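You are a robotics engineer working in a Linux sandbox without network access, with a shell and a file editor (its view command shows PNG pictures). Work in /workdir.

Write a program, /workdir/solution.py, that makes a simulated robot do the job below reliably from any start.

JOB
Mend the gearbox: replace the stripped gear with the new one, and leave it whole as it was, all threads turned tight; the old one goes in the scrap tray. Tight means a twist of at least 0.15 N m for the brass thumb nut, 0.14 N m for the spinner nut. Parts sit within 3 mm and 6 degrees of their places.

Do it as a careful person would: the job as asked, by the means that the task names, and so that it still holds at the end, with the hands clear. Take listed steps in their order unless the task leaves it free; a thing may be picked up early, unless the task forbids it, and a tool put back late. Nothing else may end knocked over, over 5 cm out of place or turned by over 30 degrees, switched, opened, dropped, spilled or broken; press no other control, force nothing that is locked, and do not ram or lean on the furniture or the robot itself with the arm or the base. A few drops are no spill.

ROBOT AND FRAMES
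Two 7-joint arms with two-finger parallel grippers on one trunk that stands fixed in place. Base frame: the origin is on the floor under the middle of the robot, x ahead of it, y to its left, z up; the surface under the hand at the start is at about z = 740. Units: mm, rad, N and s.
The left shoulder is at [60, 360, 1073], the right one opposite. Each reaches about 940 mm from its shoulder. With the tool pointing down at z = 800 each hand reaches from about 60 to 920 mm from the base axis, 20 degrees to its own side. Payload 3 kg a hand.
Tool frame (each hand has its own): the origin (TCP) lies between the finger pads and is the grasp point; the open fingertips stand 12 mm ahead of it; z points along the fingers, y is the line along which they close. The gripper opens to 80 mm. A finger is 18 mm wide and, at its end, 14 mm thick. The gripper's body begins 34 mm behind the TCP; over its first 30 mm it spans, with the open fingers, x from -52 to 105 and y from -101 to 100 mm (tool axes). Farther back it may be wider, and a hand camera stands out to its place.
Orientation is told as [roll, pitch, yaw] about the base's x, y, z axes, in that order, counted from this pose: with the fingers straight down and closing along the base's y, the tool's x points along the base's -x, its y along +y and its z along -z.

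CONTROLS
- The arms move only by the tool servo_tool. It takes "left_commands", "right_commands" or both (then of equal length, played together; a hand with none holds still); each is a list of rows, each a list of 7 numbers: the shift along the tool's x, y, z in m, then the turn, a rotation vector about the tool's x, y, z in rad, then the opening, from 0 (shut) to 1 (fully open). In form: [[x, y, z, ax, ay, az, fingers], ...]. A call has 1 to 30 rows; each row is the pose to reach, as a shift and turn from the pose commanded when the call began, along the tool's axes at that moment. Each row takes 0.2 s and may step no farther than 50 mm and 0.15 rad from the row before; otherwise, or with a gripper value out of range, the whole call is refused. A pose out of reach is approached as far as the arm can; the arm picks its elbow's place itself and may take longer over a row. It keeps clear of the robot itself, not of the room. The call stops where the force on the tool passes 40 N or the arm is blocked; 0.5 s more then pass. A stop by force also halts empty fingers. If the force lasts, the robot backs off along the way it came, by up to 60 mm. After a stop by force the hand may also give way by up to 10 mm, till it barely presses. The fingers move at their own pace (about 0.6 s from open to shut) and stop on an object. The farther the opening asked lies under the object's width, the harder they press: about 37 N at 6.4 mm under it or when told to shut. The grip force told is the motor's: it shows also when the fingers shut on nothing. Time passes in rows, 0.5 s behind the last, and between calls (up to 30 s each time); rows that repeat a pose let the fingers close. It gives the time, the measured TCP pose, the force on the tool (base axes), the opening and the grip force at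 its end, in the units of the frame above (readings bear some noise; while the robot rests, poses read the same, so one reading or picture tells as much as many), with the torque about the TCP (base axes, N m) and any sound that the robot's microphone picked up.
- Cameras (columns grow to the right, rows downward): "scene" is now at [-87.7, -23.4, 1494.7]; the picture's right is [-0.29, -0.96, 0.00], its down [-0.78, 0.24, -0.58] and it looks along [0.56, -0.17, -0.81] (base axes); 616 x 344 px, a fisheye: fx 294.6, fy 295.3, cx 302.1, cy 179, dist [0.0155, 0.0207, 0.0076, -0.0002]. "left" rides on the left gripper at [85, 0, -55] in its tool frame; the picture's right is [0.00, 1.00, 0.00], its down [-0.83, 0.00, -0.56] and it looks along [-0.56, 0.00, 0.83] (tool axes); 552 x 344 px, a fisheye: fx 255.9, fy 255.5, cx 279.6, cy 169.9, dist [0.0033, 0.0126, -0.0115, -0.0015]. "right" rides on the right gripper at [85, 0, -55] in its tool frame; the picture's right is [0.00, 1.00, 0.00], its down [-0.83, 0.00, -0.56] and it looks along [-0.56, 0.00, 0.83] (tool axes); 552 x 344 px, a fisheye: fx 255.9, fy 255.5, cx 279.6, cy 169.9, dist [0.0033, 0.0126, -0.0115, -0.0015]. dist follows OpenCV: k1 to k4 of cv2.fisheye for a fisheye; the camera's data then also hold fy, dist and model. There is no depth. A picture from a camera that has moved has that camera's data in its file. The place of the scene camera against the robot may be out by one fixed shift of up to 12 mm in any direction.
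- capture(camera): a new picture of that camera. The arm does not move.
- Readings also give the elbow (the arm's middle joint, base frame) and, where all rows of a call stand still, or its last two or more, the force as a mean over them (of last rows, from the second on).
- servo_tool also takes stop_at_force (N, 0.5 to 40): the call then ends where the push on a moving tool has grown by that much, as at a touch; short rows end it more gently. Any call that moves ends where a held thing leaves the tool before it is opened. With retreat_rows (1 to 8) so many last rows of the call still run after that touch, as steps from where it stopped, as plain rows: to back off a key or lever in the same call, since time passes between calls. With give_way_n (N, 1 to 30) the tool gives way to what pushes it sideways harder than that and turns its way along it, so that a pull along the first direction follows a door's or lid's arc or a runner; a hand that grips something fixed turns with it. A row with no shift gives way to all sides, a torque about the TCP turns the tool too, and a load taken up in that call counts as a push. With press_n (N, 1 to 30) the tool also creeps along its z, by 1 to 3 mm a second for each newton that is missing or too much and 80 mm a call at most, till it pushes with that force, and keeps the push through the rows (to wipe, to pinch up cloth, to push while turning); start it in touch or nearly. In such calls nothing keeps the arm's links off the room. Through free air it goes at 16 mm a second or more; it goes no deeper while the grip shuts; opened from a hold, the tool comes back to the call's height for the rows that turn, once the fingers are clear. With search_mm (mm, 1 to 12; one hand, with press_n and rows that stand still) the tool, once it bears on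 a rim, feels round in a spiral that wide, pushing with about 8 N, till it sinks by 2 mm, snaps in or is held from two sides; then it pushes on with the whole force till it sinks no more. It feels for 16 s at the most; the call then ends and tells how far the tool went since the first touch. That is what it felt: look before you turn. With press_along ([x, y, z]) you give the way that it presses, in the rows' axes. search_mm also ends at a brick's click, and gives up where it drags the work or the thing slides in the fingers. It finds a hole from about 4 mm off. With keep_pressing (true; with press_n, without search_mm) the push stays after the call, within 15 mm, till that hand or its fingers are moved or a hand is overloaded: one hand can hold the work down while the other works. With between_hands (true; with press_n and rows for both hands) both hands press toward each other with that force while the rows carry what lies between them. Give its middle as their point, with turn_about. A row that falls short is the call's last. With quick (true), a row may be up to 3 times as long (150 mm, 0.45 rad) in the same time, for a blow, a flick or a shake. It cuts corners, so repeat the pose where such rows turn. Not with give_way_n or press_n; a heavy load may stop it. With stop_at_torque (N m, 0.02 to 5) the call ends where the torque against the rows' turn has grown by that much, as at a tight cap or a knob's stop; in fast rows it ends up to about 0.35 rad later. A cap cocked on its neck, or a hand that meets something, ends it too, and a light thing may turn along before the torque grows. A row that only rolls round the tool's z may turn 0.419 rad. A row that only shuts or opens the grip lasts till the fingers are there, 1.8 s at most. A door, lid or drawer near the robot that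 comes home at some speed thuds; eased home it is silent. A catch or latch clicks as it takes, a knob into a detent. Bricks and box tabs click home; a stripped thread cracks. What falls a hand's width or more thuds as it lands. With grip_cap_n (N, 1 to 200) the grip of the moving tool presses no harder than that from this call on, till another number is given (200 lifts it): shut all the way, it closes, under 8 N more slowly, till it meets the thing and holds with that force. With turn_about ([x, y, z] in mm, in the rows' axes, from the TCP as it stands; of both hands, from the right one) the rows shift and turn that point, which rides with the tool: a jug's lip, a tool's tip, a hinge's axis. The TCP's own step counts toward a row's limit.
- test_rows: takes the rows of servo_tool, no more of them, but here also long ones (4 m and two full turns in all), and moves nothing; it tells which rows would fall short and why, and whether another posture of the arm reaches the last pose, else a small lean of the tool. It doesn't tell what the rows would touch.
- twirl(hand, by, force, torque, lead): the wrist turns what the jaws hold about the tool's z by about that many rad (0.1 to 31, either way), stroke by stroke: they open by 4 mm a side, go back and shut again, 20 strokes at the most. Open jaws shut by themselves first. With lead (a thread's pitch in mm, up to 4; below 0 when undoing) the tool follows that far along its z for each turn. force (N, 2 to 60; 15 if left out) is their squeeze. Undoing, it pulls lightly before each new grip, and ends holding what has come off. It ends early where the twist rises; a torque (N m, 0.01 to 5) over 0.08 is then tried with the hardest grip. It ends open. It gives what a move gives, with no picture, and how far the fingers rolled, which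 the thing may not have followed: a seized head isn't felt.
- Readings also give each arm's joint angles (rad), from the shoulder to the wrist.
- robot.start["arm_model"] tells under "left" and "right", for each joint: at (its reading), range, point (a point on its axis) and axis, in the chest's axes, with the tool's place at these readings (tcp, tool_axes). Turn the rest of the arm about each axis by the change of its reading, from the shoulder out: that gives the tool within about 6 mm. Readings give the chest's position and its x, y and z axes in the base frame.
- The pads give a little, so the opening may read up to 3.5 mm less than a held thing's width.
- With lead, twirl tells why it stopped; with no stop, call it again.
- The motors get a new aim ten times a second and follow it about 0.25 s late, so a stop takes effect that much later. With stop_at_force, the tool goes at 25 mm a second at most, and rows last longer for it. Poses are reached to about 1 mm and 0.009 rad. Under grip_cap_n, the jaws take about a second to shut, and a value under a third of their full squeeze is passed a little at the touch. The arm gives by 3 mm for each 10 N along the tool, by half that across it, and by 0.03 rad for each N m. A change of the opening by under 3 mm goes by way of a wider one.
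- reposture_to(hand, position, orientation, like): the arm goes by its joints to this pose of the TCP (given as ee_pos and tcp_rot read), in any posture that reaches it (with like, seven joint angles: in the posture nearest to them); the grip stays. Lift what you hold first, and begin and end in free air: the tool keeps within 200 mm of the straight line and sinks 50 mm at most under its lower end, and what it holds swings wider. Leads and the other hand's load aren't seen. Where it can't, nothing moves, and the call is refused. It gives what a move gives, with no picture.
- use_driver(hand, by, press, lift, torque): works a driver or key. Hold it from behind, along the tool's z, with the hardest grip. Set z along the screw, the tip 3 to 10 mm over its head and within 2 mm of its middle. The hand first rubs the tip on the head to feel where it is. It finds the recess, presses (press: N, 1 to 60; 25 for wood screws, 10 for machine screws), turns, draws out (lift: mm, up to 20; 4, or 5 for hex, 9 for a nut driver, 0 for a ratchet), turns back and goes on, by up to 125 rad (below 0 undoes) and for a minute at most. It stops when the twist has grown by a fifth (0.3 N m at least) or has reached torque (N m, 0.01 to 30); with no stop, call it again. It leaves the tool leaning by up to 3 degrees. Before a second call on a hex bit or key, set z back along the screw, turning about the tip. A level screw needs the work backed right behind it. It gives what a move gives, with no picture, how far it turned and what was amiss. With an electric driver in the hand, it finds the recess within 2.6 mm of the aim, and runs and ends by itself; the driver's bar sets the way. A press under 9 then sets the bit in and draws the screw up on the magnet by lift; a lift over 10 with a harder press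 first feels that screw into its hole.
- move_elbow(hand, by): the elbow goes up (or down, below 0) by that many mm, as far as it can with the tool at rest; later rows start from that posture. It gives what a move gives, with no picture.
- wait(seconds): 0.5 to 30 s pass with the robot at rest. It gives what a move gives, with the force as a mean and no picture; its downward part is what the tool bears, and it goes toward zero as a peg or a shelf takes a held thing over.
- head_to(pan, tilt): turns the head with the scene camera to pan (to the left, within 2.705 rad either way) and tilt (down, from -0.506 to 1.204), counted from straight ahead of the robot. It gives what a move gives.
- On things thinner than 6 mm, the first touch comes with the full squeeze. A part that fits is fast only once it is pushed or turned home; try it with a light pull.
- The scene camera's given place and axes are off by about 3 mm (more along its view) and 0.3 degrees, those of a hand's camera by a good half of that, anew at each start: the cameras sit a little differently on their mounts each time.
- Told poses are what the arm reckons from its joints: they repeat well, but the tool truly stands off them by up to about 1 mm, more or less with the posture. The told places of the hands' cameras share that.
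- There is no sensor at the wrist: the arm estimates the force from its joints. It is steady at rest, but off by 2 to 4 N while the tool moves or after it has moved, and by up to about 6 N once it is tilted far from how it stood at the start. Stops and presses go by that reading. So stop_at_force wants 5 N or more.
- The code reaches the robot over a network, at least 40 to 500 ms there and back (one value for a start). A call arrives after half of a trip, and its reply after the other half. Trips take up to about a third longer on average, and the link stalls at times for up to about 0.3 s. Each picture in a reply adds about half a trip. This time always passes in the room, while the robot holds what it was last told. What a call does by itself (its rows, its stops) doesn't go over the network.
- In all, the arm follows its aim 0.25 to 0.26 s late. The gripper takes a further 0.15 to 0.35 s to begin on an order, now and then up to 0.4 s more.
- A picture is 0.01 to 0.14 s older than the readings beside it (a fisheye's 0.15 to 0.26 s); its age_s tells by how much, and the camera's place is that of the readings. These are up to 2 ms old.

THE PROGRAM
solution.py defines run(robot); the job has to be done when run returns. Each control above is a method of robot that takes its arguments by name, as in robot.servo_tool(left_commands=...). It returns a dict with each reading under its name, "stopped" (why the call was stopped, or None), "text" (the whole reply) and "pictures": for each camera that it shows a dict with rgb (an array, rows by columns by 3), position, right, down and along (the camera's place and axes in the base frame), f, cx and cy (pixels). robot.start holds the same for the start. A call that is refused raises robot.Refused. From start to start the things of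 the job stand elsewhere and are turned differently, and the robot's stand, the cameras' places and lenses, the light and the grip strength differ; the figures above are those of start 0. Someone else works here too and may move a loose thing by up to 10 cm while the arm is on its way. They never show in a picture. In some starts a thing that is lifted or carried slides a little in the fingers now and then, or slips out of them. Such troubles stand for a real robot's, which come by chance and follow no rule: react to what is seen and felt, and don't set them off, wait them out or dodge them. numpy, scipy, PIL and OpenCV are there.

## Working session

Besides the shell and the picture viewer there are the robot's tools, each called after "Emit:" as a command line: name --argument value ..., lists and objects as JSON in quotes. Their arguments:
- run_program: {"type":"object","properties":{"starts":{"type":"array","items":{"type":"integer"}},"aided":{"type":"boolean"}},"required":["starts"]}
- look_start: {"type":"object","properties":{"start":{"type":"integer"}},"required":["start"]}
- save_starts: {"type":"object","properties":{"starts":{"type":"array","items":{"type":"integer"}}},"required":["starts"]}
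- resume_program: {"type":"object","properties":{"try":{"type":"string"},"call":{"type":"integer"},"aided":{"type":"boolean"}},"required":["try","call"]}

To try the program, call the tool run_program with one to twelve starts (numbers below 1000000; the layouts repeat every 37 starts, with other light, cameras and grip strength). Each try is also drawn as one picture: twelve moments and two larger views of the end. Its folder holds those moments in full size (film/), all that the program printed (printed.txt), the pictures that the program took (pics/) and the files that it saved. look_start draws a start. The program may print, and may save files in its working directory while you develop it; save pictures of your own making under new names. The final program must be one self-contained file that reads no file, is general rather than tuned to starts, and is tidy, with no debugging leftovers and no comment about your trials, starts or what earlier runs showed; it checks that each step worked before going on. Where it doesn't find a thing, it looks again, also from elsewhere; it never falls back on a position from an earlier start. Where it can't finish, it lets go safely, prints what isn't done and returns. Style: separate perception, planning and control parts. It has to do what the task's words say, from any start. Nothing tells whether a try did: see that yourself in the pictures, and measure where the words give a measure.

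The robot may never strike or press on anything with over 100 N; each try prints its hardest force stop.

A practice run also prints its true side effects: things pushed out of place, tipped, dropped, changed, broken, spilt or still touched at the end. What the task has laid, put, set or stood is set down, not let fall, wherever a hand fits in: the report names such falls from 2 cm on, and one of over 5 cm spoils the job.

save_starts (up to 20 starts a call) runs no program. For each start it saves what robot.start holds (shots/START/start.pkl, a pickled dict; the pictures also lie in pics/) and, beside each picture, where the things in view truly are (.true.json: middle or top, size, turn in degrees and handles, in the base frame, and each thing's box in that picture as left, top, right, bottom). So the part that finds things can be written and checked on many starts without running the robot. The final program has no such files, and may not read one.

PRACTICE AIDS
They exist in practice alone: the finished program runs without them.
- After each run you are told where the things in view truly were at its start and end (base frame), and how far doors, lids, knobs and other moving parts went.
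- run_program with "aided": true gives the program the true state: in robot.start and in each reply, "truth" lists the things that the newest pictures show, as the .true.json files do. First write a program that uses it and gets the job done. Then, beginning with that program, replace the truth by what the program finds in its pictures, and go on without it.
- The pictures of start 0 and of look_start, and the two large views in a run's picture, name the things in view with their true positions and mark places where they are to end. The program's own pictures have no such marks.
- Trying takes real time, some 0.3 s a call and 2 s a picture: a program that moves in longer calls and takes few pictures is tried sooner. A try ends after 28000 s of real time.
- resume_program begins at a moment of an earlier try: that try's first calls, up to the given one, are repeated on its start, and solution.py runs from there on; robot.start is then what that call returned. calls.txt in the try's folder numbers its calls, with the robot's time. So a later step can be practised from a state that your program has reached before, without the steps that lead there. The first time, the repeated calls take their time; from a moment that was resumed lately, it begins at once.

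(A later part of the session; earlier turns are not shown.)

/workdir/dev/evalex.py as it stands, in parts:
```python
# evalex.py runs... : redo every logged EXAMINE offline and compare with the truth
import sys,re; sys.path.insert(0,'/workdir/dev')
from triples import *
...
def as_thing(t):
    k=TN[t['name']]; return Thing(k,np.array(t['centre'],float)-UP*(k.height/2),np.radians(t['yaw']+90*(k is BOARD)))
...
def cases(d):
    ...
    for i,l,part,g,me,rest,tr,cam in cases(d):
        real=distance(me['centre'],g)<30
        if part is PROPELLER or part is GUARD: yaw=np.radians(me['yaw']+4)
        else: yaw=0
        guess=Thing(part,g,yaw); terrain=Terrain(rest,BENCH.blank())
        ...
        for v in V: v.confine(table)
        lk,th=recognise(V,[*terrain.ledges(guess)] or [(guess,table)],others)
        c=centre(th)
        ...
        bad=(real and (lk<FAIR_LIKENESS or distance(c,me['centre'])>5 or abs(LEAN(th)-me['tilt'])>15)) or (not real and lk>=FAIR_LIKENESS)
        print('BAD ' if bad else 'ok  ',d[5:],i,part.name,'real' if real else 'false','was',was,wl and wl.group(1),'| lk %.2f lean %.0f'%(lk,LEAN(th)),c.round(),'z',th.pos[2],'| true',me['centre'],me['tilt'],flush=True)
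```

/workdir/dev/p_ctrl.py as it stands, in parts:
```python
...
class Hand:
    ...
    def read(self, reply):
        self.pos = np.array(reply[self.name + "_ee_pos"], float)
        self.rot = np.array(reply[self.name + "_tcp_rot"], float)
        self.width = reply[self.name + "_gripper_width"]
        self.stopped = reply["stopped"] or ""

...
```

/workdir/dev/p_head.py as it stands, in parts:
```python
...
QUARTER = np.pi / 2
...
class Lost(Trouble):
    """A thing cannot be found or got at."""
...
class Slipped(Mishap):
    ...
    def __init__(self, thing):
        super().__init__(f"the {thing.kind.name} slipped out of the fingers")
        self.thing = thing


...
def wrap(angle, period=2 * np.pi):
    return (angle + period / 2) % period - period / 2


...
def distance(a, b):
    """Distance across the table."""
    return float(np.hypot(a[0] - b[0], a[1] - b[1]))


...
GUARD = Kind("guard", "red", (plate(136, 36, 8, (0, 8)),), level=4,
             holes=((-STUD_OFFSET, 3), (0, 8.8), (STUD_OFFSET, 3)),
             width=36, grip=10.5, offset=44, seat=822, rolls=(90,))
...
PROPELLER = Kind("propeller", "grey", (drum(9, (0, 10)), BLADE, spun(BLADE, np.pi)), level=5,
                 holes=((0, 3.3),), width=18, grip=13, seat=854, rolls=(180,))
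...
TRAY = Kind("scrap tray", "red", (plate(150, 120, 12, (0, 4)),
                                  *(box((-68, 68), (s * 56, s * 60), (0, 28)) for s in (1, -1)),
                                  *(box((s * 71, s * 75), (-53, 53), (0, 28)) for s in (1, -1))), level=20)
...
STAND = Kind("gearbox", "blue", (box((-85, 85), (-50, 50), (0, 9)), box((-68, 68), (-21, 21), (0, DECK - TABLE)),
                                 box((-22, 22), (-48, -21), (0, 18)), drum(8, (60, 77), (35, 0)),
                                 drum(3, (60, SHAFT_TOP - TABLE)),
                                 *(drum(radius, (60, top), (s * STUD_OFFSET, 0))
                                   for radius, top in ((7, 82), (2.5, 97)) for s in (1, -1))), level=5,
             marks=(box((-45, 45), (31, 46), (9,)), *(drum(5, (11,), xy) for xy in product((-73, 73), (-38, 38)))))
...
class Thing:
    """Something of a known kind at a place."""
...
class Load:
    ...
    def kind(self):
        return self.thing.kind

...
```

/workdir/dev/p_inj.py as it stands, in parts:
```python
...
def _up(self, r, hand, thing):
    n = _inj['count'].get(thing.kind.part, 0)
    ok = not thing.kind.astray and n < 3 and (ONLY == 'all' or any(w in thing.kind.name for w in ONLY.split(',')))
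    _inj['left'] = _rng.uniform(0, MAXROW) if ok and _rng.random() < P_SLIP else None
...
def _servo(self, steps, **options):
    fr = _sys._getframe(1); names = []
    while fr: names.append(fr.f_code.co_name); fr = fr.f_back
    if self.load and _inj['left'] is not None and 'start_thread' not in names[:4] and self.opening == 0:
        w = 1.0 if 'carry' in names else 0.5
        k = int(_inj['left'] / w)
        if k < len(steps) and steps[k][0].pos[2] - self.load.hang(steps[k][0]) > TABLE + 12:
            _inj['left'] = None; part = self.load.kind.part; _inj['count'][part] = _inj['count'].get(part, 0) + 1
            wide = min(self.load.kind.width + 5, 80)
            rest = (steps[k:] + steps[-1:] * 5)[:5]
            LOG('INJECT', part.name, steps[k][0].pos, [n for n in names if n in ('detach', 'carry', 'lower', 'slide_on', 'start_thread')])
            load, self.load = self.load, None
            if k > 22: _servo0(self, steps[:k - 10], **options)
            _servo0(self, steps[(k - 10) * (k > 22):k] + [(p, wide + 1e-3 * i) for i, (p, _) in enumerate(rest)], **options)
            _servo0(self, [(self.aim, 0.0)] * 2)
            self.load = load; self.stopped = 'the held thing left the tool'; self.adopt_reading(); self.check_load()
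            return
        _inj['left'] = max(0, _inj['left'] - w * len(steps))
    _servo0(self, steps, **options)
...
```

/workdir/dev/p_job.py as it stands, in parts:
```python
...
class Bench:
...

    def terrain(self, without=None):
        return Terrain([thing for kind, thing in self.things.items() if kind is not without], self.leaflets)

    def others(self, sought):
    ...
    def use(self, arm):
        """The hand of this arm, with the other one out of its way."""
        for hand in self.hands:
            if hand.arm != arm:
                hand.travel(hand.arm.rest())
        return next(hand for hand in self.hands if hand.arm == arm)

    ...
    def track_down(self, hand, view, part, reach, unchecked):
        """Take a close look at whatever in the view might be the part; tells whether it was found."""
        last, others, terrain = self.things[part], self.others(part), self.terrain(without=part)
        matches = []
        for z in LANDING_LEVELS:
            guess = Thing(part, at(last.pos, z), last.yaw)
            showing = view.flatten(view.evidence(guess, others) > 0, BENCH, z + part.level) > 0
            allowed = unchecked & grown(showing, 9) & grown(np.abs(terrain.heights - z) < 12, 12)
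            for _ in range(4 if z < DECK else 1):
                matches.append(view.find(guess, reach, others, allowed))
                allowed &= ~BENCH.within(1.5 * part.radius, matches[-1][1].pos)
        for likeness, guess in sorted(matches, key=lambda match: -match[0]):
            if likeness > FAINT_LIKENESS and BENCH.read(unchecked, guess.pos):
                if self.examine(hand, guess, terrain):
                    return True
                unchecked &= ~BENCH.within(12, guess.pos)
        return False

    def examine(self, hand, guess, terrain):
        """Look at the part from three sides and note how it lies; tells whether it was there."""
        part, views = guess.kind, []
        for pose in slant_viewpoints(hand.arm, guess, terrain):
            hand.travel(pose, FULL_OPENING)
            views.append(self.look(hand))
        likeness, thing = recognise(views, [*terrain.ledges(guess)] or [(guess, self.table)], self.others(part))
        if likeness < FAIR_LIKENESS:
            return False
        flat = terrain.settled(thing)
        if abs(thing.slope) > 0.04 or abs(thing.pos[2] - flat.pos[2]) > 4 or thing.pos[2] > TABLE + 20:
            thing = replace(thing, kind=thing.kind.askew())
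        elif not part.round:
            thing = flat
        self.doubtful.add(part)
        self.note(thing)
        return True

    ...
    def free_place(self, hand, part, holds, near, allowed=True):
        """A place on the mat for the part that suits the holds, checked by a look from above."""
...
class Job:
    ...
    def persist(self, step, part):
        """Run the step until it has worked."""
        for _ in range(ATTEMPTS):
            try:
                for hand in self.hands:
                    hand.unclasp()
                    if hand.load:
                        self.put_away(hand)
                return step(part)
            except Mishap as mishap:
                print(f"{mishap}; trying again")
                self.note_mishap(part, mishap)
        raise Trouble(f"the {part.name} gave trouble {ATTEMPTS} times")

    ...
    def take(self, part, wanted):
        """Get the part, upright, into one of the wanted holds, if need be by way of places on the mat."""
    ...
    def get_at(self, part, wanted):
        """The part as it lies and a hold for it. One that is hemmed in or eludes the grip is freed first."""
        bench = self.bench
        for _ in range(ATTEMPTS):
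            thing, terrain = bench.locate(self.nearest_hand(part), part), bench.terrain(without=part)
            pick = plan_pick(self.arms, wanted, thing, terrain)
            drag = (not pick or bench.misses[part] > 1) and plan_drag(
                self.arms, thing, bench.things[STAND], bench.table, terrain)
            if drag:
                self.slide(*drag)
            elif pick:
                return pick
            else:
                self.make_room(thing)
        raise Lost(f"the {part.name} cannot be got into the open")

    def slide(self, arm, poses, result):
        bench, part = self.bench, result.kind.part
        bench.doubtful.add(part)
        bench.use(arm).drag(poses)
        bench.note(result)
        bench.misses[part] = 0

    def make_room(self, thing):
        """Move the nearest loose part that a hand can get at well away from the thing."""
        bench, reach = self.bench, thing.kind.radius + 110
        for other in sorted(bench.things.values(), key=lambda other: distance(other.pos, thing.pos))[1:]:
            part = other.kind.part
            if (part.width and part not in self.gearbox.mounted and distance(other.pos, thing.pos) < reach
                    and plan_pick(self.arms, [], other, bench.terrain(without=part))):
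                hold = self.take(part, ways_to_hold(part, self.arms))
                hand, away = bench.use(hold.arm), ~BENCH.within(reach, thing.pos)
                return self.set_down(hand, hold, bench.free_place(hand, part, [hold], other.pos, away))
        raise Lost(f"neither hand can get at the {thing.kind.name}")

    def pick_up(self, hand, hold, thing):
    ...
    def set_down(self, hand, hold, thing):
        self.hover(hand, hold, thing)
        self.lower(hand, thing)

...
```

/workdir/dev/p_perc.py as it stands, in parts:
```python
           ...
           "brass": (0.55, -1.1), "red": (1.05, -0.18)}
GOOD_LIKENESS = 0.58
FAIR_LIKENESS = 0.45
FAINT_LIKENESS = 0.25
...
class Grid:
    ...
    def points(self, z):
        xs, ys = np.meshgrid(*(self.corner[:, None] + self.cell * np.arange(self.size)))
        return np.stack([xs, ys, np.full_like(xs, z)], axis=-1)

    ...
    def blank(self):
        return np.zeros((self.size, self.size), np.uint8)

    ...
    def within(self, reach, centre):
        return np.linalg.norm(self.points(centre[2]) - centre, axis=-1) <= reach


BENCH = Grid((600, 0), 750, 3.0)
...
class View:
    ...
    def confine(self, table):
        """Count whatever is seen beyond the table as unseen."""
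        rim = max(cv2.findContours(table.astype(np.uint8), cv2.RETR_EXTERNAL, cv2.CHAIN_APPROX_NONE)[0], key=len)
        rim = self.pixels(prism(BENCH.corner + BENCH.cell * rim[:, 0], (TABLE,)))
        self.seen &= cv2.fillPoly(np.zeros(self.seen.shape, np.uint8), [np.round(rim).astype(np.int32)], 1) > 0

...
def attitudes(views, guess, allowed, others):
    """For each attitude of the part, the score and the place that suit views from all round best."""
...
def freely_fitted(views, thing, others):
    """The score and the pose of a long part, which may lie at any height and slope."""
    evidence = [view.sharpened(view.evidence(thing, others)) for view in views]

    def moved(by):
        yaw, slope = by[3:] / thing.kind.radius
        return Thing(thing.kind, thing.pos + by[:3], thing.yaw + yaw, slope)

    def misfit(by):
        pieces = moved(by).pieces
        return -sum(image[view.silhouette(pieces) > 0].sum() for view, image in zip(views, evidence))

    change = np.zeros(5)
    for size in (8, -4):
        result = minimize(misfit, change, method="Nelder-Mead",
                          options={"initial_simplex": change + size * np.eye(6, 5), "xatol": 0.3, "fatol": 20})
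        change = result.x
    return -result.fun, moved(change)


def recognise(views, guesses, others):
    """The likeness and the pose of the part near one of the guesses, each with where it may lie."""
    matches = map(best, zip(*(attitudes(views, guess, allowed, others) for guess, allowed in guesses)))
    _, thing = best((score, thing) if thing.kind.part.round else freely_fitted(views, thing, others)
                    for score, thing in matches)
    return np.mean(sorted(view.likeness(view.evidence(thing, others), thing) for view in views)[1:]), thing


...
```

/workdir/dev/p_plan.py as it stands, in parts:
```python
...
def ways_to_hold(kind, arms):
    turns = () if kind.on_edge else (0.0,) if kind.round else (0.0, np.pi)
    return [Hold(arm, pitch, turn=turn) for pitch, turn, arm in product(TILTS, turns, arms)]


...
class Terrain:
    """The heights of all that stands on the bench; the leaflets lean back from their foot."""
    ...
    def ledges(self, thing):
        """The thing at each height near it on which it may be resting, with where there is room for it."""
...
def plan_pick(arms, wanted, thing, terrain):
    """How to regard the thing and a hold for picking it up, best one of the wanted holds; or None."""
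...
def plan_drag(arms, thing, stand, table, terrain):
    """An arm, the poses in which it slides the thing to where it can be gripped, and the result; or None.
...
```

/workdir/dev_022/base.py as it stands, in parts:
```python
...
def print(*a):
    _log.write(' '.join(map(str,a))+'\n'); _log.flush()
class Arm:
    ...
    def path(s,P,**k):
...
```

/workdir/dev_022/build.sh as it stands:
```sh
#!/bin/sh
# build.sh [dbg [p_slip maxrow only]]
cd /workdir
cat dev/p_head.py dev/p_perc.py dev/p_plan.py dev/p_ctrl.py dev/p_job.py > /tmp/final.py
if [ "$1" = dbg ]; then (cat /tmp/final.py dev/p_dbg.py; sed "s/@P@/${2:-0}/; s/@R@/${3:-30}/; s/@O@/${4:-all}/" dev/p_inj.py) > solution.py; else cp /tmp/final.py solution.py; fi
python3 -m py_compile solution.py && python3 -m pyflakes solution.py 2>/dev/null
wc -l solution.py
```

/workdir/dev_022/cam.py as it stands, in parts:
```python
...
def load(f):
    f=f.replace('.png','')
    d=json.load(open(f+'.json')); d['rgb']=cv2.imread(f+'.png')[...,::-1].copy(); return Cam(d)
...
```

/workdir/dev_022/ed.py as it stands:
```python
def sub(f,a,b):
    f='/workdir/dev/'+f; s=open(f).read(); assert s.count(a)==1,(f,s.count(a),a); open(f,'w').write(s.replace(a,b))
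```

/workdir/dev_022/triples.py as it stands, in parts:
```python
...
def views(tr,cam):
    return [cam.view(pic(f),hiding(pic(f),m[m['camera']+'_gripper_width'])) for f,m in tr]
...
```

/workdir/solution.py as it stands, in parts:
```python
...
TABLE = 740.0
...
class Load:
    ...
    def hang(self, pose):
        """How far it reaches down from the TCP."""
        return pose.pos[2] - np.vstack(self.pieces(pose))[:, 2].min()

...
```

```bash
cd /workdir && cat > /tmp/ed8.py <<'EOF'
import sys,re; sys.path.insert(0,'/workdir/dev')
from ed import sub
sub('p_job.py', '''    def terrain(self, without=None):
        return Terrain([thing for kind, thing in self.things.items() if kind is not without], self.leaflets)
''', '''    def terrain(self, *without):
        return Terrain([thing for kind, thing in self.things.items() if kind not in without], self.leaflets)
''')
sub('p_job.py', '''        """Move the nearest loose part that a hand can get at well away from the thing."""
        bench, reach = self.bench, thing.kind.radius + 110
        for other in sorted(bench.things.values(), key=lambda other: distance(other.pos, thing.pos))[1:]:
            part = other.kind.part
            if (part.width and part not in self.gearbox.mounted and distance(other.pos, thing.pos) < reach
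                    and plan_pick(self.arms, [], other, bench.terrain(without=part))):
                hold = self.take(part, ways_to_hold(part, self.arms))
                hand, away = bench.use(hold.arm), ~BENCH.within(reach, thing.pos)
                return self.set_down(hand, hold, bench.free_place(hand, part, [hold], other.pos, away))
        raise Lost(f"neither hand can get at the {thing.kind.name}")
''', '''        """Move a loose part that is in the way well clear of the thing."""
        bench, reach = self.bench, thing.kind.radius + 110
        loose = [part for part, other in bench.things.items()
                 if part.width and other is not thing and part not in self.gearbox.mounted
                 and distance(other.pos, thing.pos) < reach and plan_pick(self.arms, [], other, bench.terrain(part))]
        if not loose:
            raise Lost(f"neither hand can get at the {thing.kind.name}")

        def rank(part):
            terrain = bench.terrain(part, thing.kind.part)
            helps = plan_pick(self.arms, [], thing, terrain) or self.drag_for(thing, terrain)
            return not helps, distance(bench.things[part].pos, thing.pos)

        part = min(loose, key=rank)
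        hold = self.take(part, ways_to_hold(part, self.arms))
        hand, away = bench.use(hold.arm), ~BENCH.within(reach, thing.pos)
        self.set_down(hand, hold, bench.free_place(hand, part, [hold], hand.pos, away))
''')
sub('p_job.py', '''            drag = (not pick or bench.misses[part] > 1) and plan_drag(
                self.arms, thing, bench.things[STAND], bench.table, terrain)
''', '''            drag = (not pick or bench.misses[part] > 1) and self.drag_for(thing, terrain)
''')
sub('p_job.py', '''    def slide(self, arm''', '''    def drag_for(self, thing, terrain):
        return plan_drag(self.arms, thing, self.bench.things[STAND], self.bench.table, terrain)

    def slide(self, arm''')
s=open('/workdir/dev/p_job.py').read(); s=s.replace('terrain(without=','terrain('); open('/workdir/dev/p_job.py','w').write(s)
sub('p_head.py', 'slipped out of the fingers")', 'has left the fingers")')
sub('evalex.py', "        real=distance(me['centre'],g)<30\n", "        real=distance(me['centre'],g)<30\n        if part.round and os.environ.get('LONG'): continue\n")
sub('evalex.py', "import sys,re;", "import sys,re,os;")
sub('evalex.py', "        lk,th=recognise(", "        t0=time.time(); lk,th=recognise(")
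sub('evalex.py', "c.round(),'z',th.pos[2],'| true',me['centre'],me['tilt'],flush", "'err',(c-me['centre']).round(1),'dyaw %.0f'%np.degrees(wrap(th.yaw-np.radians(me['yaw']),np.pi)),'| true',me['centre'],me['tilt'],'%.0fs'%(time.time()-t0),flush")
EOF
python3 /tmp/ed8.py; sh dev/build.sh; export LONG=1 OMP_NUM_THREADS=1 OPENBLAS_NUM_THREADS=1; (timeout 560 python3 dev/evalex.py runs/022_start8 runs/022_start2 runs/022_start12 runs/020_start10 runs/020_start11 > /tmp/e1.txt 2>&1 &) ; timeout 560 python3 dev/evalex.py runs/022_start0 runs/022_start5 runs/020_start3 runs/020_start0 runs/022_start10  > /tmp/e2.txt 2>&1; sleep 5; cat /tmp/e1.txt /tmp/e2.txt | cut -c1-170
```

```text
1834 solution.py
ok   022_start8 0 guard real was True 0 | lk 0.99 lean 0 err [-1.   1.3 -0.2] dyaw -0 | true [746.0, 436.0, 761.0] 0 1s
ok   022_start8 1 guard real was True 0 | lk 0.99 lean 0 err [-0.9  0.9 -0.8] dyaw 1 | true [745.0, 437.0, 761.0] 0 1s
ok   022_start8 2 propeller real was True 0 | lk 0.98 lean 3 err [-0.3  0.8 -1.6] dyaw 1 | true [649.0, 270.0, 746.0] 10 1s
ok   022_start8 3 guard real was True 0 | lk 1.00 lean 2 err [-0.8  0.5 -1.1] dyaw -0 | true [749.0, 150.0, 844.0] 7 2s
ok   022_start8 4 guard real was True 0 | lk 1.00 lean 3 err [-0.4  1.2 -0.8] dyaw 1 | true [749.0, 150.0, 844.0] 10 2s
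ok   022_start8 5 guard real was True 0 | lk 1.00 lean 1 err [-0.7  0.5 -0.3] dyaw 0 | true [749.0, 150.0, 818.0] 1 2s
ok   022_start2 0 guard real was True 0 | lk 0.98 lean 2 err [ 0.9  0.1 -0.3] dyaw 0 | true [666.0, 318.0, 747.0] 4 1s
ok   022_start2 1 guard real was True 0 | lk 0.98 lean 2 err [ 0.8 -0.5 -0.3] dyaw 0 | true [587.0, 397.0, 747.0] 3 1s
BAD  022_start2 2 guard false was False None | lk 0.98 lean 6 err [ 0.1  0.1 -0.9] dyaw 0 | true [708.0, 516.0, 760.0] 6 1s
ok   022_start2 3 guard real was True 0 | lk 0.99 lean 6 err [ 1.2  0.6 -0.6] dyaw 0 | true [708.0, 516.0, 760.0] 6 1s
ok   022_start2 4 propeller real was True 0 | lk 0.98 lean 0 err [ 1.   0.3 -2.8] dyaw 0 | true [620.0, 327.0, 745.0] 0 1s
ok   022_start2 5 propeller real was True 0 | lk 0.99 lean 0 err [ 0.3  0.5 -1.4] dyaw 1 | true [605.0, 127.0, 745.0] 0 1s
ok   022_start2 6 propeller real was True 0 | lk 0.92 lean 1 err [ 0.1 -0.   0. ] dyaw 0 | true [688.0, 565.0, 754.0] 0 1s
ok   022_start2 7 propeller real was True 0 | lk 0.98 lean 0 err [ 1.  -0.2 -2.1] dyaw 1 | true [614.0, 308.0, 745.0] 0 1s
ok   022_start2 8 guard real was True 0 | lk 0.98 lean 0 err [ 0.  -0.2 -0.1] dyaw 0 | true [621.0, 363.0, 744.0] 0 1s
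ok   022_start2 9 guard real was True 0 | lk 0.98 lean 0 err [-0.1  0.2 -0.1] dyaw 0 | true [620.0, 364.0, 744.0] 0 1s
ok   022_start12 0 guard real was True 0 | lk 0.99 lean 0 err [ 0.7  0.7 -1.2] dyaw -0 | true [795.0, 385.0, 761.0] 0 1s
ok   022_start12 1 propeller real was True 0 | lk 0.99 lean 0 err [ 0.   0.5 -2.4] dyaw 1 | true [681.0, 169.0, 745.0] 0 1s
ok   022_start12 2 propeller real was True 0 | lk 0.93 lean 1 err [-0.   1.2 -1.9] dyaw 1 | true [737.0, 365.0, 754.0] 0 1s
ok   022_start12 3 guard real was True 0 | lk 0.99 lean 5 err [-0.1  1.  -1.2] dyaw -1 | true [716.0, 240.0, 750.0] 5 1s
ok   022_start12 4 guard real was True 0 | lk 0.98 lean 0 err [ 0.2  0.9 -0.7] dyaw 0 | true [671.0, 192.0, 744.0] 0 1s
ok   022_start12 5 guard real was True 0 | lk 0.98 lean 0 err [ 0.2  0.8 -0.8] dyaw 0 | true [633.0, 192.0, 744.0] 0 1s
ok   022_start12 6 guard real was True 0 | lk 0.98 lean 0 err [ 0.4  0.1 -0.8] dyaw -0 | true [669.0, 142.0, 744.0] 0 1s
ok   022_start12 7 guard real was True 0 | lk 0.98 lean 0 err [ 0.7  0.7 -0.8] dyaw -1 | true [630.0, 141.0, 744.0] 0 1s
ok   020_start10 5 propeller real was True 0 | lk 0.93 lean 0 err [ 0.6 -0.7  0. ] dyaw 1 | true [691.0, 514.0, 754.0] 0 1s
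ok   020_start10 10 guard real was True 0 | lk 0.99 lean 19 err [-0.6 -0.2 -1. ] dyaw -0 | true [750.0, 246.0, 855.0] 19 2s
ok   020_start10 11 guard real was True 0 | lk 0.99 lean 18 err [-0.5  0.  -0.7] dyaw -0 | true [750.0, 246.0, 855.0] 19 2s
ok   020_start10 12 guard real was True 0 | lk 0.98 lean 18 err [-1.2 -0.1  0.4] dyaw 0 | true [750.0, 246.0, 855.0] 19 2s
ok   020_start10 13 guard real was True 0 | lk 1.00 lean 19 err [-0.6 -0.6 -1.4] dyaw 0 | true [750.0, 246.0, 855.0] 19 2s
ok   020_start10 14 guard real was True 0 | lk 1.00 lean 18 err [-0.8 -0.1 -1.5] dyaw -0 | true [750.0, 246.0, 855.0] 19 2s
ok   020_start10 15 guard real was True 0 | lk 0.99 lean 18 err [-0.3  0.1 -0.9] dyaw 0 | true [750.0, 246.0, 855.0] 19 2s
ok   020_start10 16 guard real was True 0 | lk 0.99 lean 18 err [-0.6  0.2 -0.8] dyaw 0 | true [750.0, 246.0, 855.0] 19 2s
ok   020_start10 17 guard real was True 0 | lk 0.99 lean 19 err [-0.6  0.6 -0.2] dyaw 0 | true [750.0, 246.0, 855.0] 19 2s
ok   020_start10 18 guard real was True 0 | lk 0.97 lean 0 err [-0.6 -0.2 -0.1] dyaw 0 | true [669.0, -58.0, 744.0] 0 1s
ok   020_start10 19 guard real was True 0 | lk 0.98 lean 5 err [ 0.  -1.2  0.2] dyaw -0 | true [685.0, 238.0, 751.0] 7 1s
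ok   020_start10 20 guard real was True 0 | lk 0.98 lean 4 err [-0.  -0.2 -0.3] dyaw 0 | true [680.0, 243.0, 750.0] 7 1s
ok   020_start11 1 propeller real was True 0 | lk 0.99 lean 182 err [-0.4  1.9 -2.9] dyaw 0 | true [646.0, 234.0, 746.0] 177 1s
ok   022_start0 0 propeller real was True 0 | lk 0.99 lean 0 err [ 0.9 -0.8 -1.7] dyaw 1 | true [645.0, 103.0, 745.0] 0 1s
ok   022_start0 1 propeller real was True 0 | lk 0.99 lean 0 err [-0.   0.  -1.2] dyaw 0 | true [649.0, 170.0, 745.0] 0 1s
ok   022_start0 2 propeller real was True 0 | lk 0.91 lean 1 err [ 0.7 -0.8 -0.7] dyaw 0 | true [669.0, 340.0, 754.0] 0 1s
ok   022_start5 0 propeller real was True 0 | lk 0.98 lean 0 err [ 1.  -0.6 -1.4] dyaw 1 | true [652.0, 100.0, 745.0] 0 1s
ok   022_start5 1 propeller real was True 0 | lk 0.98 lean 0 err [ 0.4  0.7 -2.3] dyaw 1 | true [644.0, -88.0, 745.0] 0 1s
ok   022_start5 2 guard real was True 0 | lk 0.98 lean 1 err [ 0.1 -0.3 -0.3] dyaw 0 | true [647.0, 204.0, 744.0] 0 1s
ok   022_start5 3 guard real was True 0 | lk 0.97 lean 0 err [ 0.4 -1.3 -0.5] dyaw -0 | true [607.0, 204.0, 744.0] 0 1s
ok   022_start5 4 propeller real was True 0 | lk 0.94 lean 1 err [ 0.9 -1.3 -1.9] dyaw 0 | true [671.0, 301.0, 754.0] 0 1s
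ok   022_start5 5 propeller real was True 0 | lk 0.95 lean 1 err [ 0.9 -0.6 -2.1] dyaw 1 | true [671.0, 301.0, 754.0] 0 1s
ok   022_start5 6 guard real was True 0 | lk 0.98 lean 1 err [ 0.2  0.3 -0.5] dyaw -0 | true [657.0, 209.0, 744.0] 0 1s
ok   022_start5 7 guard real was True 0 | lk 0.98 lean 0 err [ 1.2 -0.7 -0.4] dyaw -0 | true [607.0, 160.0, 744.0] 0 1s
ok   022_start5 8 guard real was True 0 | lk 0.99 lean 0 err [ 1.3 -0.1 -0.8] dyaw -0 | true [746.0, 385.0, 761.0] 0 1s
ok   020_start3 6 guard real was True 0 | lk 1.00 lean 6 err [ 0.   0.3 -1.1] dyaw 0 | true [700.0, 300.0, 757.0] 8 1s
BAD  020_start3 7 guard false was False None | lk 0.98 lean 0 err [ 0.4 -0.9 -0.6] dyaw -1 | true [745.0, 381.0, 761.0] 0 1s
ok   020_start3 8 guard real was True 0 | lk 0.99 lean 0 err [ 0.6 -0.2 -0.6] dyaw -1 | true [745.0, 381.0, 761.0] 0 1s
BAD  020_start3 9 guard false was False None | lk 0.92 lean 1 err [-1.2 -0.1  2.7] dyaw 1 | true [717.0, 346.0, 758.0] 17 1s
BAD  020_start3 10 guard real was True 0 | lk 0.95 lean 0 err [ 0.6 -0.3  0.1] dyaw 1 | true [717.0, 346.0, 758.0] 17 1s
ok   020_start0 2 propeller real was True 0 | lk 0.97 lean 182 err [ 1.1 -1.7 -3. ] dyaw -1 | true [688.0, 219.0, 750.0] 169 1s
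ok   022_start10 0 guard real was True 0 | lk 1.00 lean 5 err [ 0.4  0.1 -0.1] dyaw 0 | true [702.0, 443.0, 756.0] 7 1s
BAD  022_start10 1 guard real was True 0 | lk 0.97 lean 0 err [ 0.9 -0.5 -1.1] dyaw 0 | true [719.0, 488.0, 759.0] 20 1s
ok   022_start10 2 guard real was True 0 | lk 0.95 lean 0 err [-0.2  0.1 -0.3] dyaw 1 | true [696.0, 511.0, 753.0] 0 1s
ok   022_start10 3 guard real was True 0 | lk 0.98 lean 0 err [ 0.2  0.8 -0. ] dyaw -0 | true [691.0, 510.0, 753.0] 0 1s
ok   022_start10 4 guard real was True 0 | lk 0.97 lean 0 err [1.  0.7 0.5] dyaw 0 | true [691.0, 510.0, 753.0] 0 1s
ok   022_start10 5 guard real was True 0 | lk 0.98 lean 0 err [0.5 0.5 0.8] dyaw -1 | true [691.0, 510.0, 753.0] 0 1s
ok   022_start10 6 guard real was True 0 | lk 0.98 lean 1 err [-0.2 -0.3  0.7] dyaw -0 | true [692.0, 511.0, 753.0] 0 1s
ok   022_start10 7 guard real was True 0 | lk 0.98 lean 1 err [-0.1  0.4  0.5] dyaw -0 | true [692.0, 510.0, 753.0] 0 1s
ok   022_start10 8 guard real was True 0 | lk 0.98 lean 0 err [ 0.1 -0.8  0.9] dyaw 0 | true [693.0, 510.0, 753.0] 0 1s
ok   022_start10 9 guard real was True 0 | lk 0.98 lean 1 err [ 0.  -0.2  0.7] dyaw -0 | true [693.0, 510.0, 753.0] 0 1s
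ok   022_start10 10 guard real was True 0 | lk 0.98 lean 0 err [ 0.3 -0.3  0.7] dyaw 0 | true [693.0, 510.0, 753.0] 0 1s
ok   022_start10 11 guard real was True 0 | lk 0.98 lean 1 err [ 0.6 -0.3  1.1] dyaw -0 | true [693.0, 510.0, 753.0] 0 1s
ok   022_start10 12 guard real was True 0 | lk 0.98 lean 0 err [ 0.2 -0.7  1. ] dyaw -0 | true [707.0, 505.0, 753.0] 0 1s
ok   022_start10 13 guard real was True 0 | lk 0.96 lean 0 err [ 0.  -0.6  0.2] dyaw 0 | true [668.0, 504.0, 753.0] 0 1s
ok   022_start10 14 guard real was True 0 | lk 0.98 lean 0 err [-0.3 -0.2  0.1] dyaw 0 | true [669.0, 464.0, 753.0] 0 1s
ok   022_start10 15 guard real was True 0 | lk 0.98 lean 0 err [ 1.  -0.1  0. ] dyaw -0 | true [669.0, 501.0, 753.0] 0 1s
ok   022_start10 16 guard real was True 0 | lk 0.98 lean 0 err [-0.3  0.2  0.4] dyaw -0 | true [670.0, 460.0, 753.0] 0 1s
ok   022_start10 17 guard real was True 0 | lk 0.98 lean 0 err [0.  0.2 0.2] dyaw 1 | true [671.0, 499.0, 753.0] 0 1s
ok   022_start10 18 guard real was True 0 | lk 0.98 lean 0 err [0.4 0.6 0.6] dyaw 1 | true [671.0, 460.0, 753.0] 0 1s
ok   022_start10 19 guard real was True 0 | lk 0.99 lean 5 err [ 1.2 -0.2  0.9] dyaw -0 | true [671.0, 420.0, 750.0] 5 1s
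```

```bash
cd /workdir && cat > /tmp/fp.py <<'EOF'
import sys; sys.path.insert(0,'/workdir/dev')
from evalex import *
for d in sys.argv[1:]:
    for i,l,part,g,me,rest,tr,cam in cases(d):
        if not part.round: continue
        allt=rest+[as_thing(me)]
        for kind in (PROPELLER,GUARD):
            own=[t for t in allt if t.kind is kind]
            if own and distance(own[0].pos,g)<140: continue
            R=[t for t in allt if t.kind is not kind]
            guess=Thing(kind,g,QUARTER); terrain=Terrain(R,BENCH.blank())
            others=[t for t in R if t.kind.width or t.kind is STAND or (t.kind,kind)==(TRAY,GUARD)]
            V=views(tr,cam); table=(BENCH.points(0)[...,0]>520)&(BENCH.points(0)[...,0]<895)
            for v in V: v.confine(table)
            lk,th=recognise(V,[*terrain.ledges(guess)],others)
            if lk>0.2: print(d[5:],i,kind.name,'%.2f'%lk,th.pos.round(),round(np.degrees(th.slope)),g,flush=True)
        print('.',end='',flush=True)
EOF
export OMP_NUM_THREADS=1 OPENBLAS_NUM_THREADS=1; (timeout 300 python3 /tmp/fp.py runs/020_start1 runs/020_start4 runs/020_start7 runs/020_start9 > /tmp/e1.txt 2>&1 &) ; timeout 300 python3 /tmp/fp.py runs/020_start14 runs/020_start16 runs/020_start19 runs/020_start22  > /tmp/e2.txt 2>&1; sleep 15; cat /tmp/e1.txt /tmp/e2.txt | cut -c1-170; cat /tmp/t4.py
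```

```text
<string>:556: RuntimeWarning: Mean of empty slice.
numpy/_core/_methods.py:144: RuntimeWarning: invalid value encountered in d
  ret = ret.dtype.type(ret / rcount)
.020_start1 1 propeller 0.26 [522. 361. 754.] 17 [597.05 364.36 747.  ]
....020_start1 7 propeller 0.26 [564. 298. 768.] 0 [594.59 299.5  747.  ]
...020_start1 10 propeller 0.22 [524. 319. 749.] 13 [612.31 308.09 747.  ]
..020_start4 1 propeller 0.56 [520. 308. 733.] -2 [596.7 313.9 747. ]
..020_start4 5 propeller 0.53 [521. 232. 735.] 1 [608.6  201.69 747.  ]
...020_start7 3 propeller 0.52 [520. 223. 734.] 0 [612.72 212.04 747.  ]
.020_start9 0 propeller 0.61 [521. 122. 735.] 1 [608.1  97.6 747. ]
020_start14 0 propeller 0.57 [519. 248. 732.] -3 [613.96 263.33 747.  ]
....020_start16 1 propeller 0.60 [521. 132. 735.] 1 [607.58 105.82 747.  ]
.020_start16 2 propeller 0.57 [521. 125. 736.] 2 [607.5 105.7 747. ]
.<string>:556: RuntimeWarning: Mean of empty slice.
numpy/_core/_methods.py:144: RuntimeWarning: invalid value encountered in d
  ret = ret.dtype.type(ret / rcount)
..020_start16 5 propeller 0.20 [ 566.  822. -509.] -395 [607.83 108.18 747.  ]
.020_start16 6 propeller 0.21 [ 574.  492. -252.] -313 [607.35 107.46 747.  ]
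..020_start16 10 propeller 0.58 [521. 142. 737.] 3 [606.56 114.49 747.  ]
.020_start16 11 propeller 0.54 [522. 139. 737.] 2 [612.1  102.43 747.  ]
.020_start19 0 propeller 0.48 [521. 195. 736.] 1 [612.18 163.29 747.  ]
.........020_start19 9 propeller 0.55 [520. 140. 734.] 1 [566.29 141.2  747.  ]
..020_start22 0 propeller 0.23 [523. 287. 757.] 17 [597.31 273.32 747.  ]
.020_start22 1 propeller 0.22 [525. 365. 776.] 16 [601.16 354.51 747.  ]
.020_start22 2 propeller 0.67 [522. 315. 734.] 0 [567.   309.49 747.  ]
.020_start22 3 propeller 0.61 [521. 257. 734.] 0 [556.22 252.5  747.  ]
..020_start22 5 propeller 0.42 [522. 296. 743.] 8 [598.52 283.55 747.  ]
.020_start22 6 propeller 0.23 [519. 352. 779.] 23 [579.   351.51 747.  ]
.020_start22 11 propeller 0.22 [598. 207. 796.] -3 [608.59 226.02 747.  ]
.020_start22 13 propeller 0.24 [527. 311. 763.] 23 [613.36 311.69 747.  ]
..020_start22 15 propeller 0.55 [520. 197. 733.] 1 [599.87 207.08 747.  ]
.
exec(open('/workdir/dev/tp.py').read())
from multiprocessing import Pool
cv2.setNumThreads(1)
L,R=Arm(1,(60,360,1073)),Arm(-1,(60,-360,1073))
class H:
    def __init__(s,arm,v): s.arm=arm; s.v=v
    def travel(s,*a): pass
    def look(s): return s.v
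def f(i):
    V=[]; t0=time.time()
    for h in('left','right'):
        p=pic(f'shots/{i}/pics/000_{h}'); V.append(Camera(p,80).view(p,hiding(p,80)))
    b=Bench([H(L,V[0]),H(R,V[1])]); b.survey(); things=b.things; ter=b.terrain; t1=time.time()
    holds=[Hold(a,p,backwards=k) for p in TILTS for k in (False,True) for a in (L,R)]
    nm=lambda h: None if h is None else ('L' if h.arm is L else 'R')+'%d'%round(np.degrees(h.pitch))+'c'*h.centred
    ok=[]; rows=[]
    for part in STRIP_ORDER:
        s=things.pop(part); s=replace(s,yaw=L.easy_yaw(s))
        slot=plan_slot(Hold(L),part,things[BOARD],ter()); ok.append('-' if slot is None else '%d'%(slot.pos[2]-740))
        p0=grip_pose(s,s.yaw+1.5*part.round); g=plan_grip(Hold(L),slot,ter())
        path=plan_carry(L,Load(s,p0),p0,g,things[STAND],ter()); rows.append((len(path),int(path[0].pos[2]-part.grip),int(path[-1].pos[2]-part.grip)))
        if i==0: print(part.name,[int(p.pos[2]-part.grip) for p in path])
        things[part]=slot
    t2=time.time()
    wanted=[h for h in holds if not h.backwards and plan_tray_place(h,OLD_GEAR,things[TRAY],ter(OLD_GEAR))]; t3=time.time()
    extra=[]
    if wanted and 'L0' not in map(nm,wanted):
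        th=plan_free_place(OLD_GEAR,[Hold(L),Hold(L,centred=True),wanted[0]],things[STAND].pos,b.mat,ter()); extra.append(('oldvia',th.pos[:2]))
    things[OLD_GEAR]=plan_tray_place(wanted[0],OLD_GEAR,things[TRAY],ter(OLD_GEAR))
    hold=plan_hold([Hold(L,centred=True)]+holds,things[NEW_GEAR],ter(NEW_GEAR))
    if nm(hold)!='L0c':
        th=plan_free_place(NEW_GEAR,[hold,Hold(L,centred=True)],things[NEW_GEAR].pos,b.mat,ter()); extra.append(('via',th.pos[:2]))
    t4=time.time()
    for part in STRIP_ORDER[::-1]:
        ok.append('+' if plan_grip(Hold(L,centred=part.round),things[part],ter(part)) else '-'); things[part]=seated(part,things[STAND])
    return f"{i} gb{things[STAND].pos[:2].round()} gear{things[NEW_GEAR].pos[:2].round()} {nm(hold)} tray{things[TRAY].pos[:2].round()} {[nm(h) for h in wanted][:2]} {extra} {' '.join(ok)} t {t1-t0:.1f} {t2-t1:.1f} {t3-t2:.1f} {t4-t3:.1f} leaf {b.leaflets.sum()}".replace('array','')
for r in Pool(2).map(f,range(27)): print(r)
```

```bash
cd /workdir && cat > /tmp/ed9.py <<'EOF'
import sys,re; sys.path.insert(0,'/workdir/dev')
from ed import sub
sub('p_perc.py', '''        result = minimize(misfit, change, method="Nelder-Mead",
''', '''        result = minimize(misfit, change, method="Nelder-Mead", bounds=[(-12, 12)] * 4 + [(-35, 35)],
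''')
sub('p_job.py', '''        if likeness < FAIR_LIKENESS:
            return False
        flat''', '''        if likeness < (FAIR_LIKENESS if part.round else GOOD_LIKENESS):
            return False
        flat''')
EOF
python3 /tmp/ed9.py; export OMP_NUM_THREADS=1 OPENBLAS_NUM_THREADS=1; (timeout 300 python3 /tmp/fp.py runs/020_start1 runs/020_start4 runs/020_start7 runs/020_start9 runs/020_start14 > /tmp/e1.txt 2>&1; LONG=1 python3 dev/evalex.py runs/022_start8 runs/020_start10 runs/020_start11 runs/020_start0 runs/020_start7 runs/020_start16 runs/020_start1 >> /tmp/e1.txt 2>&1 ) & timeout 300 python3 /tmp/fp.py  runs/020_start16 runs/020_start19 runs/020_start22  > /tmp/e2.txt 2>&1; LONG=1 python3 dev/evalex.py runs/022_start13 runs/022_start17 runs/022_start20 runs/022_start23 runs/020_start22 runs/020_start19 >> /tmp/e2.txt; wait; cat /tmp/e1.txt /tmp/e2.txt | grep -v -E 'lk (0.9[5-9]|1.00) lean [012] .* [012] [12]s' | cut -c1-170
```

```text
.020_start1 1 propeller 0.25 [550. 374. 756.] -14 [597.05 364.36 747.  ]
....020_start1 7 propeller 0.26 [564. 298. 768.] 0 [594.59 299.5  747.  ]
...020_start1 10 propeller 0.20 [565. 323. 763.] -9 [612.31 308.09 747.  ]
....020_start4 5 propeller 0.21 [562. 216. 763.] -4 [608.6  201.69 747.  ]
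....020_start9 0 propeller 0.21 [561.  88. 763.] 20 [608.1  97.6 747. ]
..020_start9 2 propeller 0.20 [560.  91. 763.] 20 [607.38 100.76 747.  ]
..020_start9 4 propeller 0.38 [668. 252. 749.] 0 [621.08 237.44 747.  ]
ok   022_start8 2 propeller real was True 0 | lk 0.98 lean 3 err [-0.3  0.8 -1.6] dyaw 1 | true [649.0, 270.0, 746.0] 10 1s
ok   022_start8 3 guard real was True 0 | lk 1.00 lean 2 err [-0.8  0.5 -1.1] dyaw -0 | true [749.0, 150.0, 844.0] 7 2s
ok   022_start8 4 guard real was True 0 | lk 1.00 lean 3 err [-0.4  1.2 -0.8] dyaw 1 | true [749.0, 150.0, 844.0] 10 2s
ok   020_start10 5 propeller real was True 0 | lk 0.93 lean 0 err [ 0.6 -0.7  0. ] dyaw 1 | true [691.0, 514.0, 754.0] 0 1s
ok   020_start10 10 guard real was True 0 | lk 0.99 lean 19 err [-0.7 -0.1 -1.1] dyaw -0 | true [750.0, 246.0, 855.0] 19 2s
ok   020_start10 11 guard real was True 0 | lk 0.99 lean 18 err [-0.5  0.1 -0.7] dyaw 0 | true [750.0, 246.0, 855.0] 19 2s
ok   020_start10 12 guard real was True 0 | lk 0.99 lean 18 err [-1.1 -0.2  0.3] dyaw 0 | true [750.0, 246.0, 855.0] 19 2s
ok   020_start10 13 guard real was True 0 | lk 0.99 lean 19 err [-0.5 -0.5 -1.2] dyaw 0 | true [750.0, 246.0, 855.0] 19 2s
ok   020_start10 14 guard real was True 0 | lk 1.00 lean 19 err [-0.8 -0.1 -1.4] dyaw -0 | true [750.0, 246.0, 855.0] 19 2s
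ok   020_start10 15 guard real was True 0 | lk 0.99 lean 18 err [-0.4  0.1 -0.9] dyaw 0 | true [750.0, 246.0, 855.0] 19 2s
ok   020_start10 16 guard real was True 0 | lk 0.99 lean 19 err [-0.5 -0.  -0.8] dyaw 0 | true [750.0, 246.0, 855.0] 19 2s
ok   020_start10 17 guard real was True 0 | lk 0.99 lean 19 err [-0.6  0.4 -0.4] dyaw 0 | true [750.0, 246.0, 855.0] 19 2s
ok   020_start10 19 guard real was True 0 | lk 0.98 lean 5 err [ 0.  -1.2  0.2] dyaw -0 | true [685.0, 238.0, 751.0] 7 1s
ok   020_start10 20 guard real was True 0 | lk 0.98 lean 4 err [-0.  -0.2 -0.3] dyaw 0 | true [680.0, 243.0, 750.0] 7 1s
ok   020_start11 1 propeller real was True 0 | lk 0.99 lean 182 err [-0.4  1.9 -2.9] dyaw 0 | true [646.0, 234.0, 746.0] 177 1s
ok   020_start0 2 propeller real was True 0 | lk 0.97 lean 182 err [ 1.1 -1.7 -3. ] dyaw -1 | true [688.0, 219.0, 750.0] 169 1s
ok   020_start7 0 propeller real was True 0 | lk 0.93 lean 1 err [ 1.2  0.  -1. ] dyaw 1 | true [687.0, 415.0, 754.0] 0 1s
ok   020_start1 11 propeller real was True 0 | lk 0.93 lean 1 err [ 0.6 -1.  -1.6] dyaw 0 | true [686.0, 515.0, 754.0] 0 1s
ok   020_start1 12 propeller real was True 0 | lk 0.94 lean 1 err [ 0.4 -1.1 -1.8] dyaw 1 | true [675.0, 472.0, 754.0] 0 1s
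.............020_start19 3 propeller 0.43 [ 763. -201.  728.] 16 [ 738.81 -159.46  747.  ]
...020_start19 6 propeller 0.33 [ 760. -202.  735.] 12 [ 737.31 -160.07  747.  ]
...020_start19 9 propeller 0.52 [520. 138. 735.] 1 [566.29 141.2  747.  ]
..020_start22 0 propeller 0.21 [550. 283. 756.] -5 [597.31 273.32 747.  ]
..020_start22 2 propeller 0.66 [522. 313. 734.] -1 [567.   309.49 747.  ]
.020_start22 3 propeller 0.61 [521. 257. 734.] 0 [556.22 252.5  747.  ]
..020_start22 5 propeller 0.20 [552. 293. 756.] -4 [598.52 283.55 747.  ]
ok   022_start13 3 guard real was True 0 | lk 0.98 lean 6 err [ 0.2  0.4 -0.1] dyaw 1 | true [757.0, 301.0, 756.0] 7 1s
ok   022_start13 4 guard real was True 0 | lk 0.98 lean 8 err [1.  0.4 0.4] dyaw 0 | true [762.0, 294.0, 755.0] 8 1s
ok   022_start13 8 guard real was True 0 | lk 1.00 lean 7 err [ 0.6  1.5 -1. ] dyaw 1 | true [745.0, 290.0, 756.0] 8 1s
ok   022_start13 11 propeller real was True 0 | lk 0.94 lean 1 err [ 0.5  0.9 -1.2] dyaw 0 | true [721.0, 299.0, 754.0] 0 1s
ok   022_start17 0 propeller real was True 0 | lk 0.92 lean 0 err [-0.2  0.7 -2.3] dyaw 1 | true [738.0, 465.0, 754.0] 0 1s
ok   022_start17 6 propeller real was True 0 | lk 0.92 lean 1 err [-0.3 -0.3 -2.7] dyaw 1 | true [722.0, 404.0, 754.0] 0 1s
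ok   022_start20 0 guard real was True 0 | lk 0.99 lean 5 err [-0.3  0.1 -0.8] dyaw 0 | true [674.0, 354.0, 751.0] 6 1s
ok   022_start20 6 propeller real was True 0 | lk 0.93 lean 0 err [ 0.2  0.2 -1.3] dyaw 1 | true [678.0, 442.0, 754.0] 0 1s
BAD  022_start23 6 propeller real was True 0 | lk 0.55 lean 180 err [-27.7  13.3  -1.6] dyaw 8 | true [645.0, 189.0, 745.0] 0 1s
ok   022_start23 7 guard real was True 0 | lk 0.99 lean 5 err [-0.1 -0.4 -1.1] dyaw -1 | true [721.0, 346.0, 751.0] 6 1s
ok   022_start23 8 propeller real was True 0 | lk 0.97 lean 3 err [-0.1 -0.5 -1.9] dyaw 1 | true [692.0, 326.0, 747.0] 12 1s
ok   020_start22 16 propeller real was True 0 | lk 0.97 lean 3 err [ 0.7  0.2 -1.5] dyaw 1 | true [631.0, 341.0, 745.0] 3 1s
```

```bash
cd /workdir && grep EXAMINE runs/022_start23/log.txt | sed -n 7p | cut -c1-200; cat > /tmp/d1.py <<'EOF'
import sys; sys.path.insert(0,'/workdir/dev')
from evalex import *
for i,l,part,g,me,rest,tr,cam in cases('runs/022_start23'):
    if i!=6: continue
    print([(t.kind.name,t.pos.round()) for t in rest]); print([f for f,m in tr])
EOF
python3 /tmp/d1.py
```

```text
  913.6 EXAMINE propeller [644.58 193.84 747.  ] True [644.58 188.84 740.  ] yaw -31 lean 0 TRUE ([645.0, 189.0, 745.0], 'yaw', -31.0, 'tilt', 0)
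[('gearbox', array([800., 200., 740.])), ('new gear', array([743.,  18., 740.])), ('first thumb nut', array([674., 525., 749.])), ('first thumb nut', array([674., 406., 749.])), ('scrap tray', array([860., -55., 740.])), ('stripped gear', array([800., 200., 808.])), ('guard', array([800., 200., 822.])), ('spinner nut', array([677., 466., 749.])), ('parts board', array([780., 465., 740.]))]
['runs/022_start23/pics/455_left.png', 'runs/022_start23/pics/459_left.png', 'runs/022_start23/pics/463_left.png']
```

```bash
cd /workdir && cat > /tmp/d1.py <<'EOF'
import sys; sys.path.insert(0,'/workdir/dev')
from evalex import *
for i,l,part,g,me,rest,tr,cam in cases('runs/022_start23'):
    if i!=6: continue
    guess=Thing(part,g,np.radians(me['yaw']+4)); terrain=Terrain(rest,BENCH.blank())
    others=[t for t in rest if t.kind.width or t.kind is STAND]
    V=views(tr,cam); table=(BENCH.points(0)[...,0]>520)&(BENCH.points(0)[...,0]<895)
    for v in V: v.confine(table)
    print(me)
    for gs,al in terrain.ledges(guess):
        print([(round(float(s)),t.pos.round(),round(np.degrees(t.yaw))) for s,t in attitudes(V,gs,al,others)])
    cv2.imwrite('v/a.png',np.hstack([v.picture['rgb'][...,::-1] for v in V]))
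EOF
python3 /tmp/d1.py
```

```text
{'name': 'slow flyer propeller', 'centre': [645.0, 189.0, 745.0], 'size': [200.0, 32.0, 10.0], 'yaw': -31.0, 'tilt': 0, 'foot_top_z': [740.0, 750.0]}
[(1590, array([622., 199., 740.]), -27), (1606, array([615., 204., 740.]), -24)]
[(1258, array([625., 199., 747.]), -27), (1234, array([620., 201., 747.]), -23)]
[(788, array([622., 204., 754.]), -27), (745, array([622., 204., 754.]), -24)]
[(506, array([620., 211., 761.]), -27), (470, array([617., 214., 761.]), -24)]
[(391, array([620., 216., 768.]), -30), (351, array([620., 216., 768.]), -27)]
[(243, array([622., 219., 775.]), -33), (211, array([622., 219., 775.]), -27)]
```

View /workdir/v/a.png

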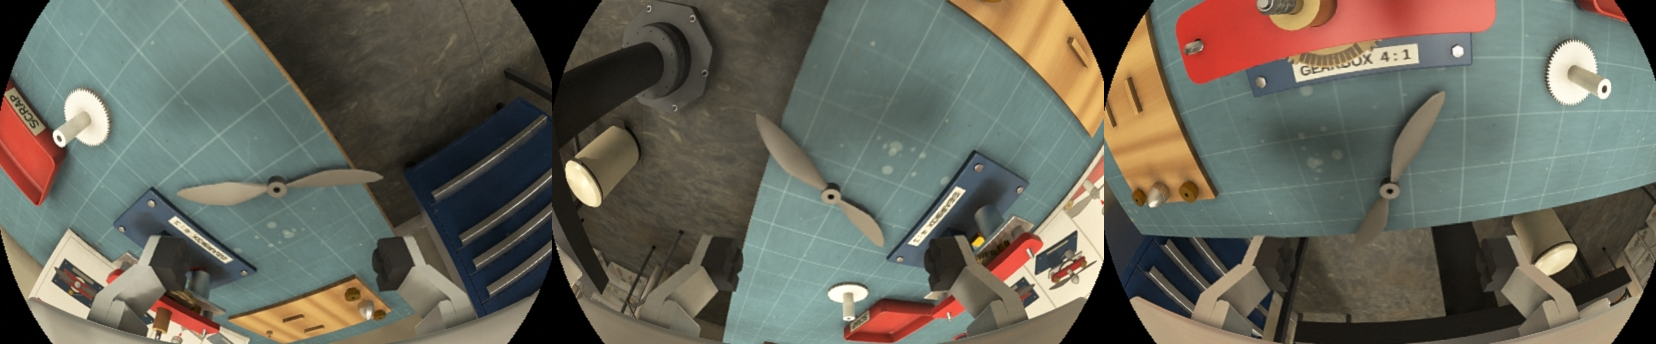

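```bash
cd /workdir && cat > /tmp/ed10.py <<'EOF'
import sys,re; sys.path.insert(0,'/workdir/dev')
from ed import sub
sub('p_job.py', '''(FAIR_LIKENESS if part.round else GOOD_LIKENESS)''', '''(CLOSE_LIKENESS if part is PROPELLER else FAIR_LIKENESS)''')
sub('p_perc.py', '''GOOD_LIKENESS = 0.58
''', '''CLOSE_LIKENESS = 0.7
GOOD_LIKENESS = 0.58
''')
sub('p_inj.py', "self.load.hang(steps[k][0]) > TABLE + 12:", "self.load.hang(steps[k][0]) > TABLE + 12 and ('carry' in names or 'detach' in names or k + 5 < len(steps)):")
EOF
python3 /tmp/ed10.py; sh dev/build.sh dbg 0.7 26 guard,propeller && sed -i 's/n < 3 and/n < 2 and/' solution.py && cat dev/p_test.py >> solution.py && sed -i 's/print(f"{mishap}; trying again")/pass/' solution.py && python3 -m py_compile solution.py
```

```text
1931 solution.py
```

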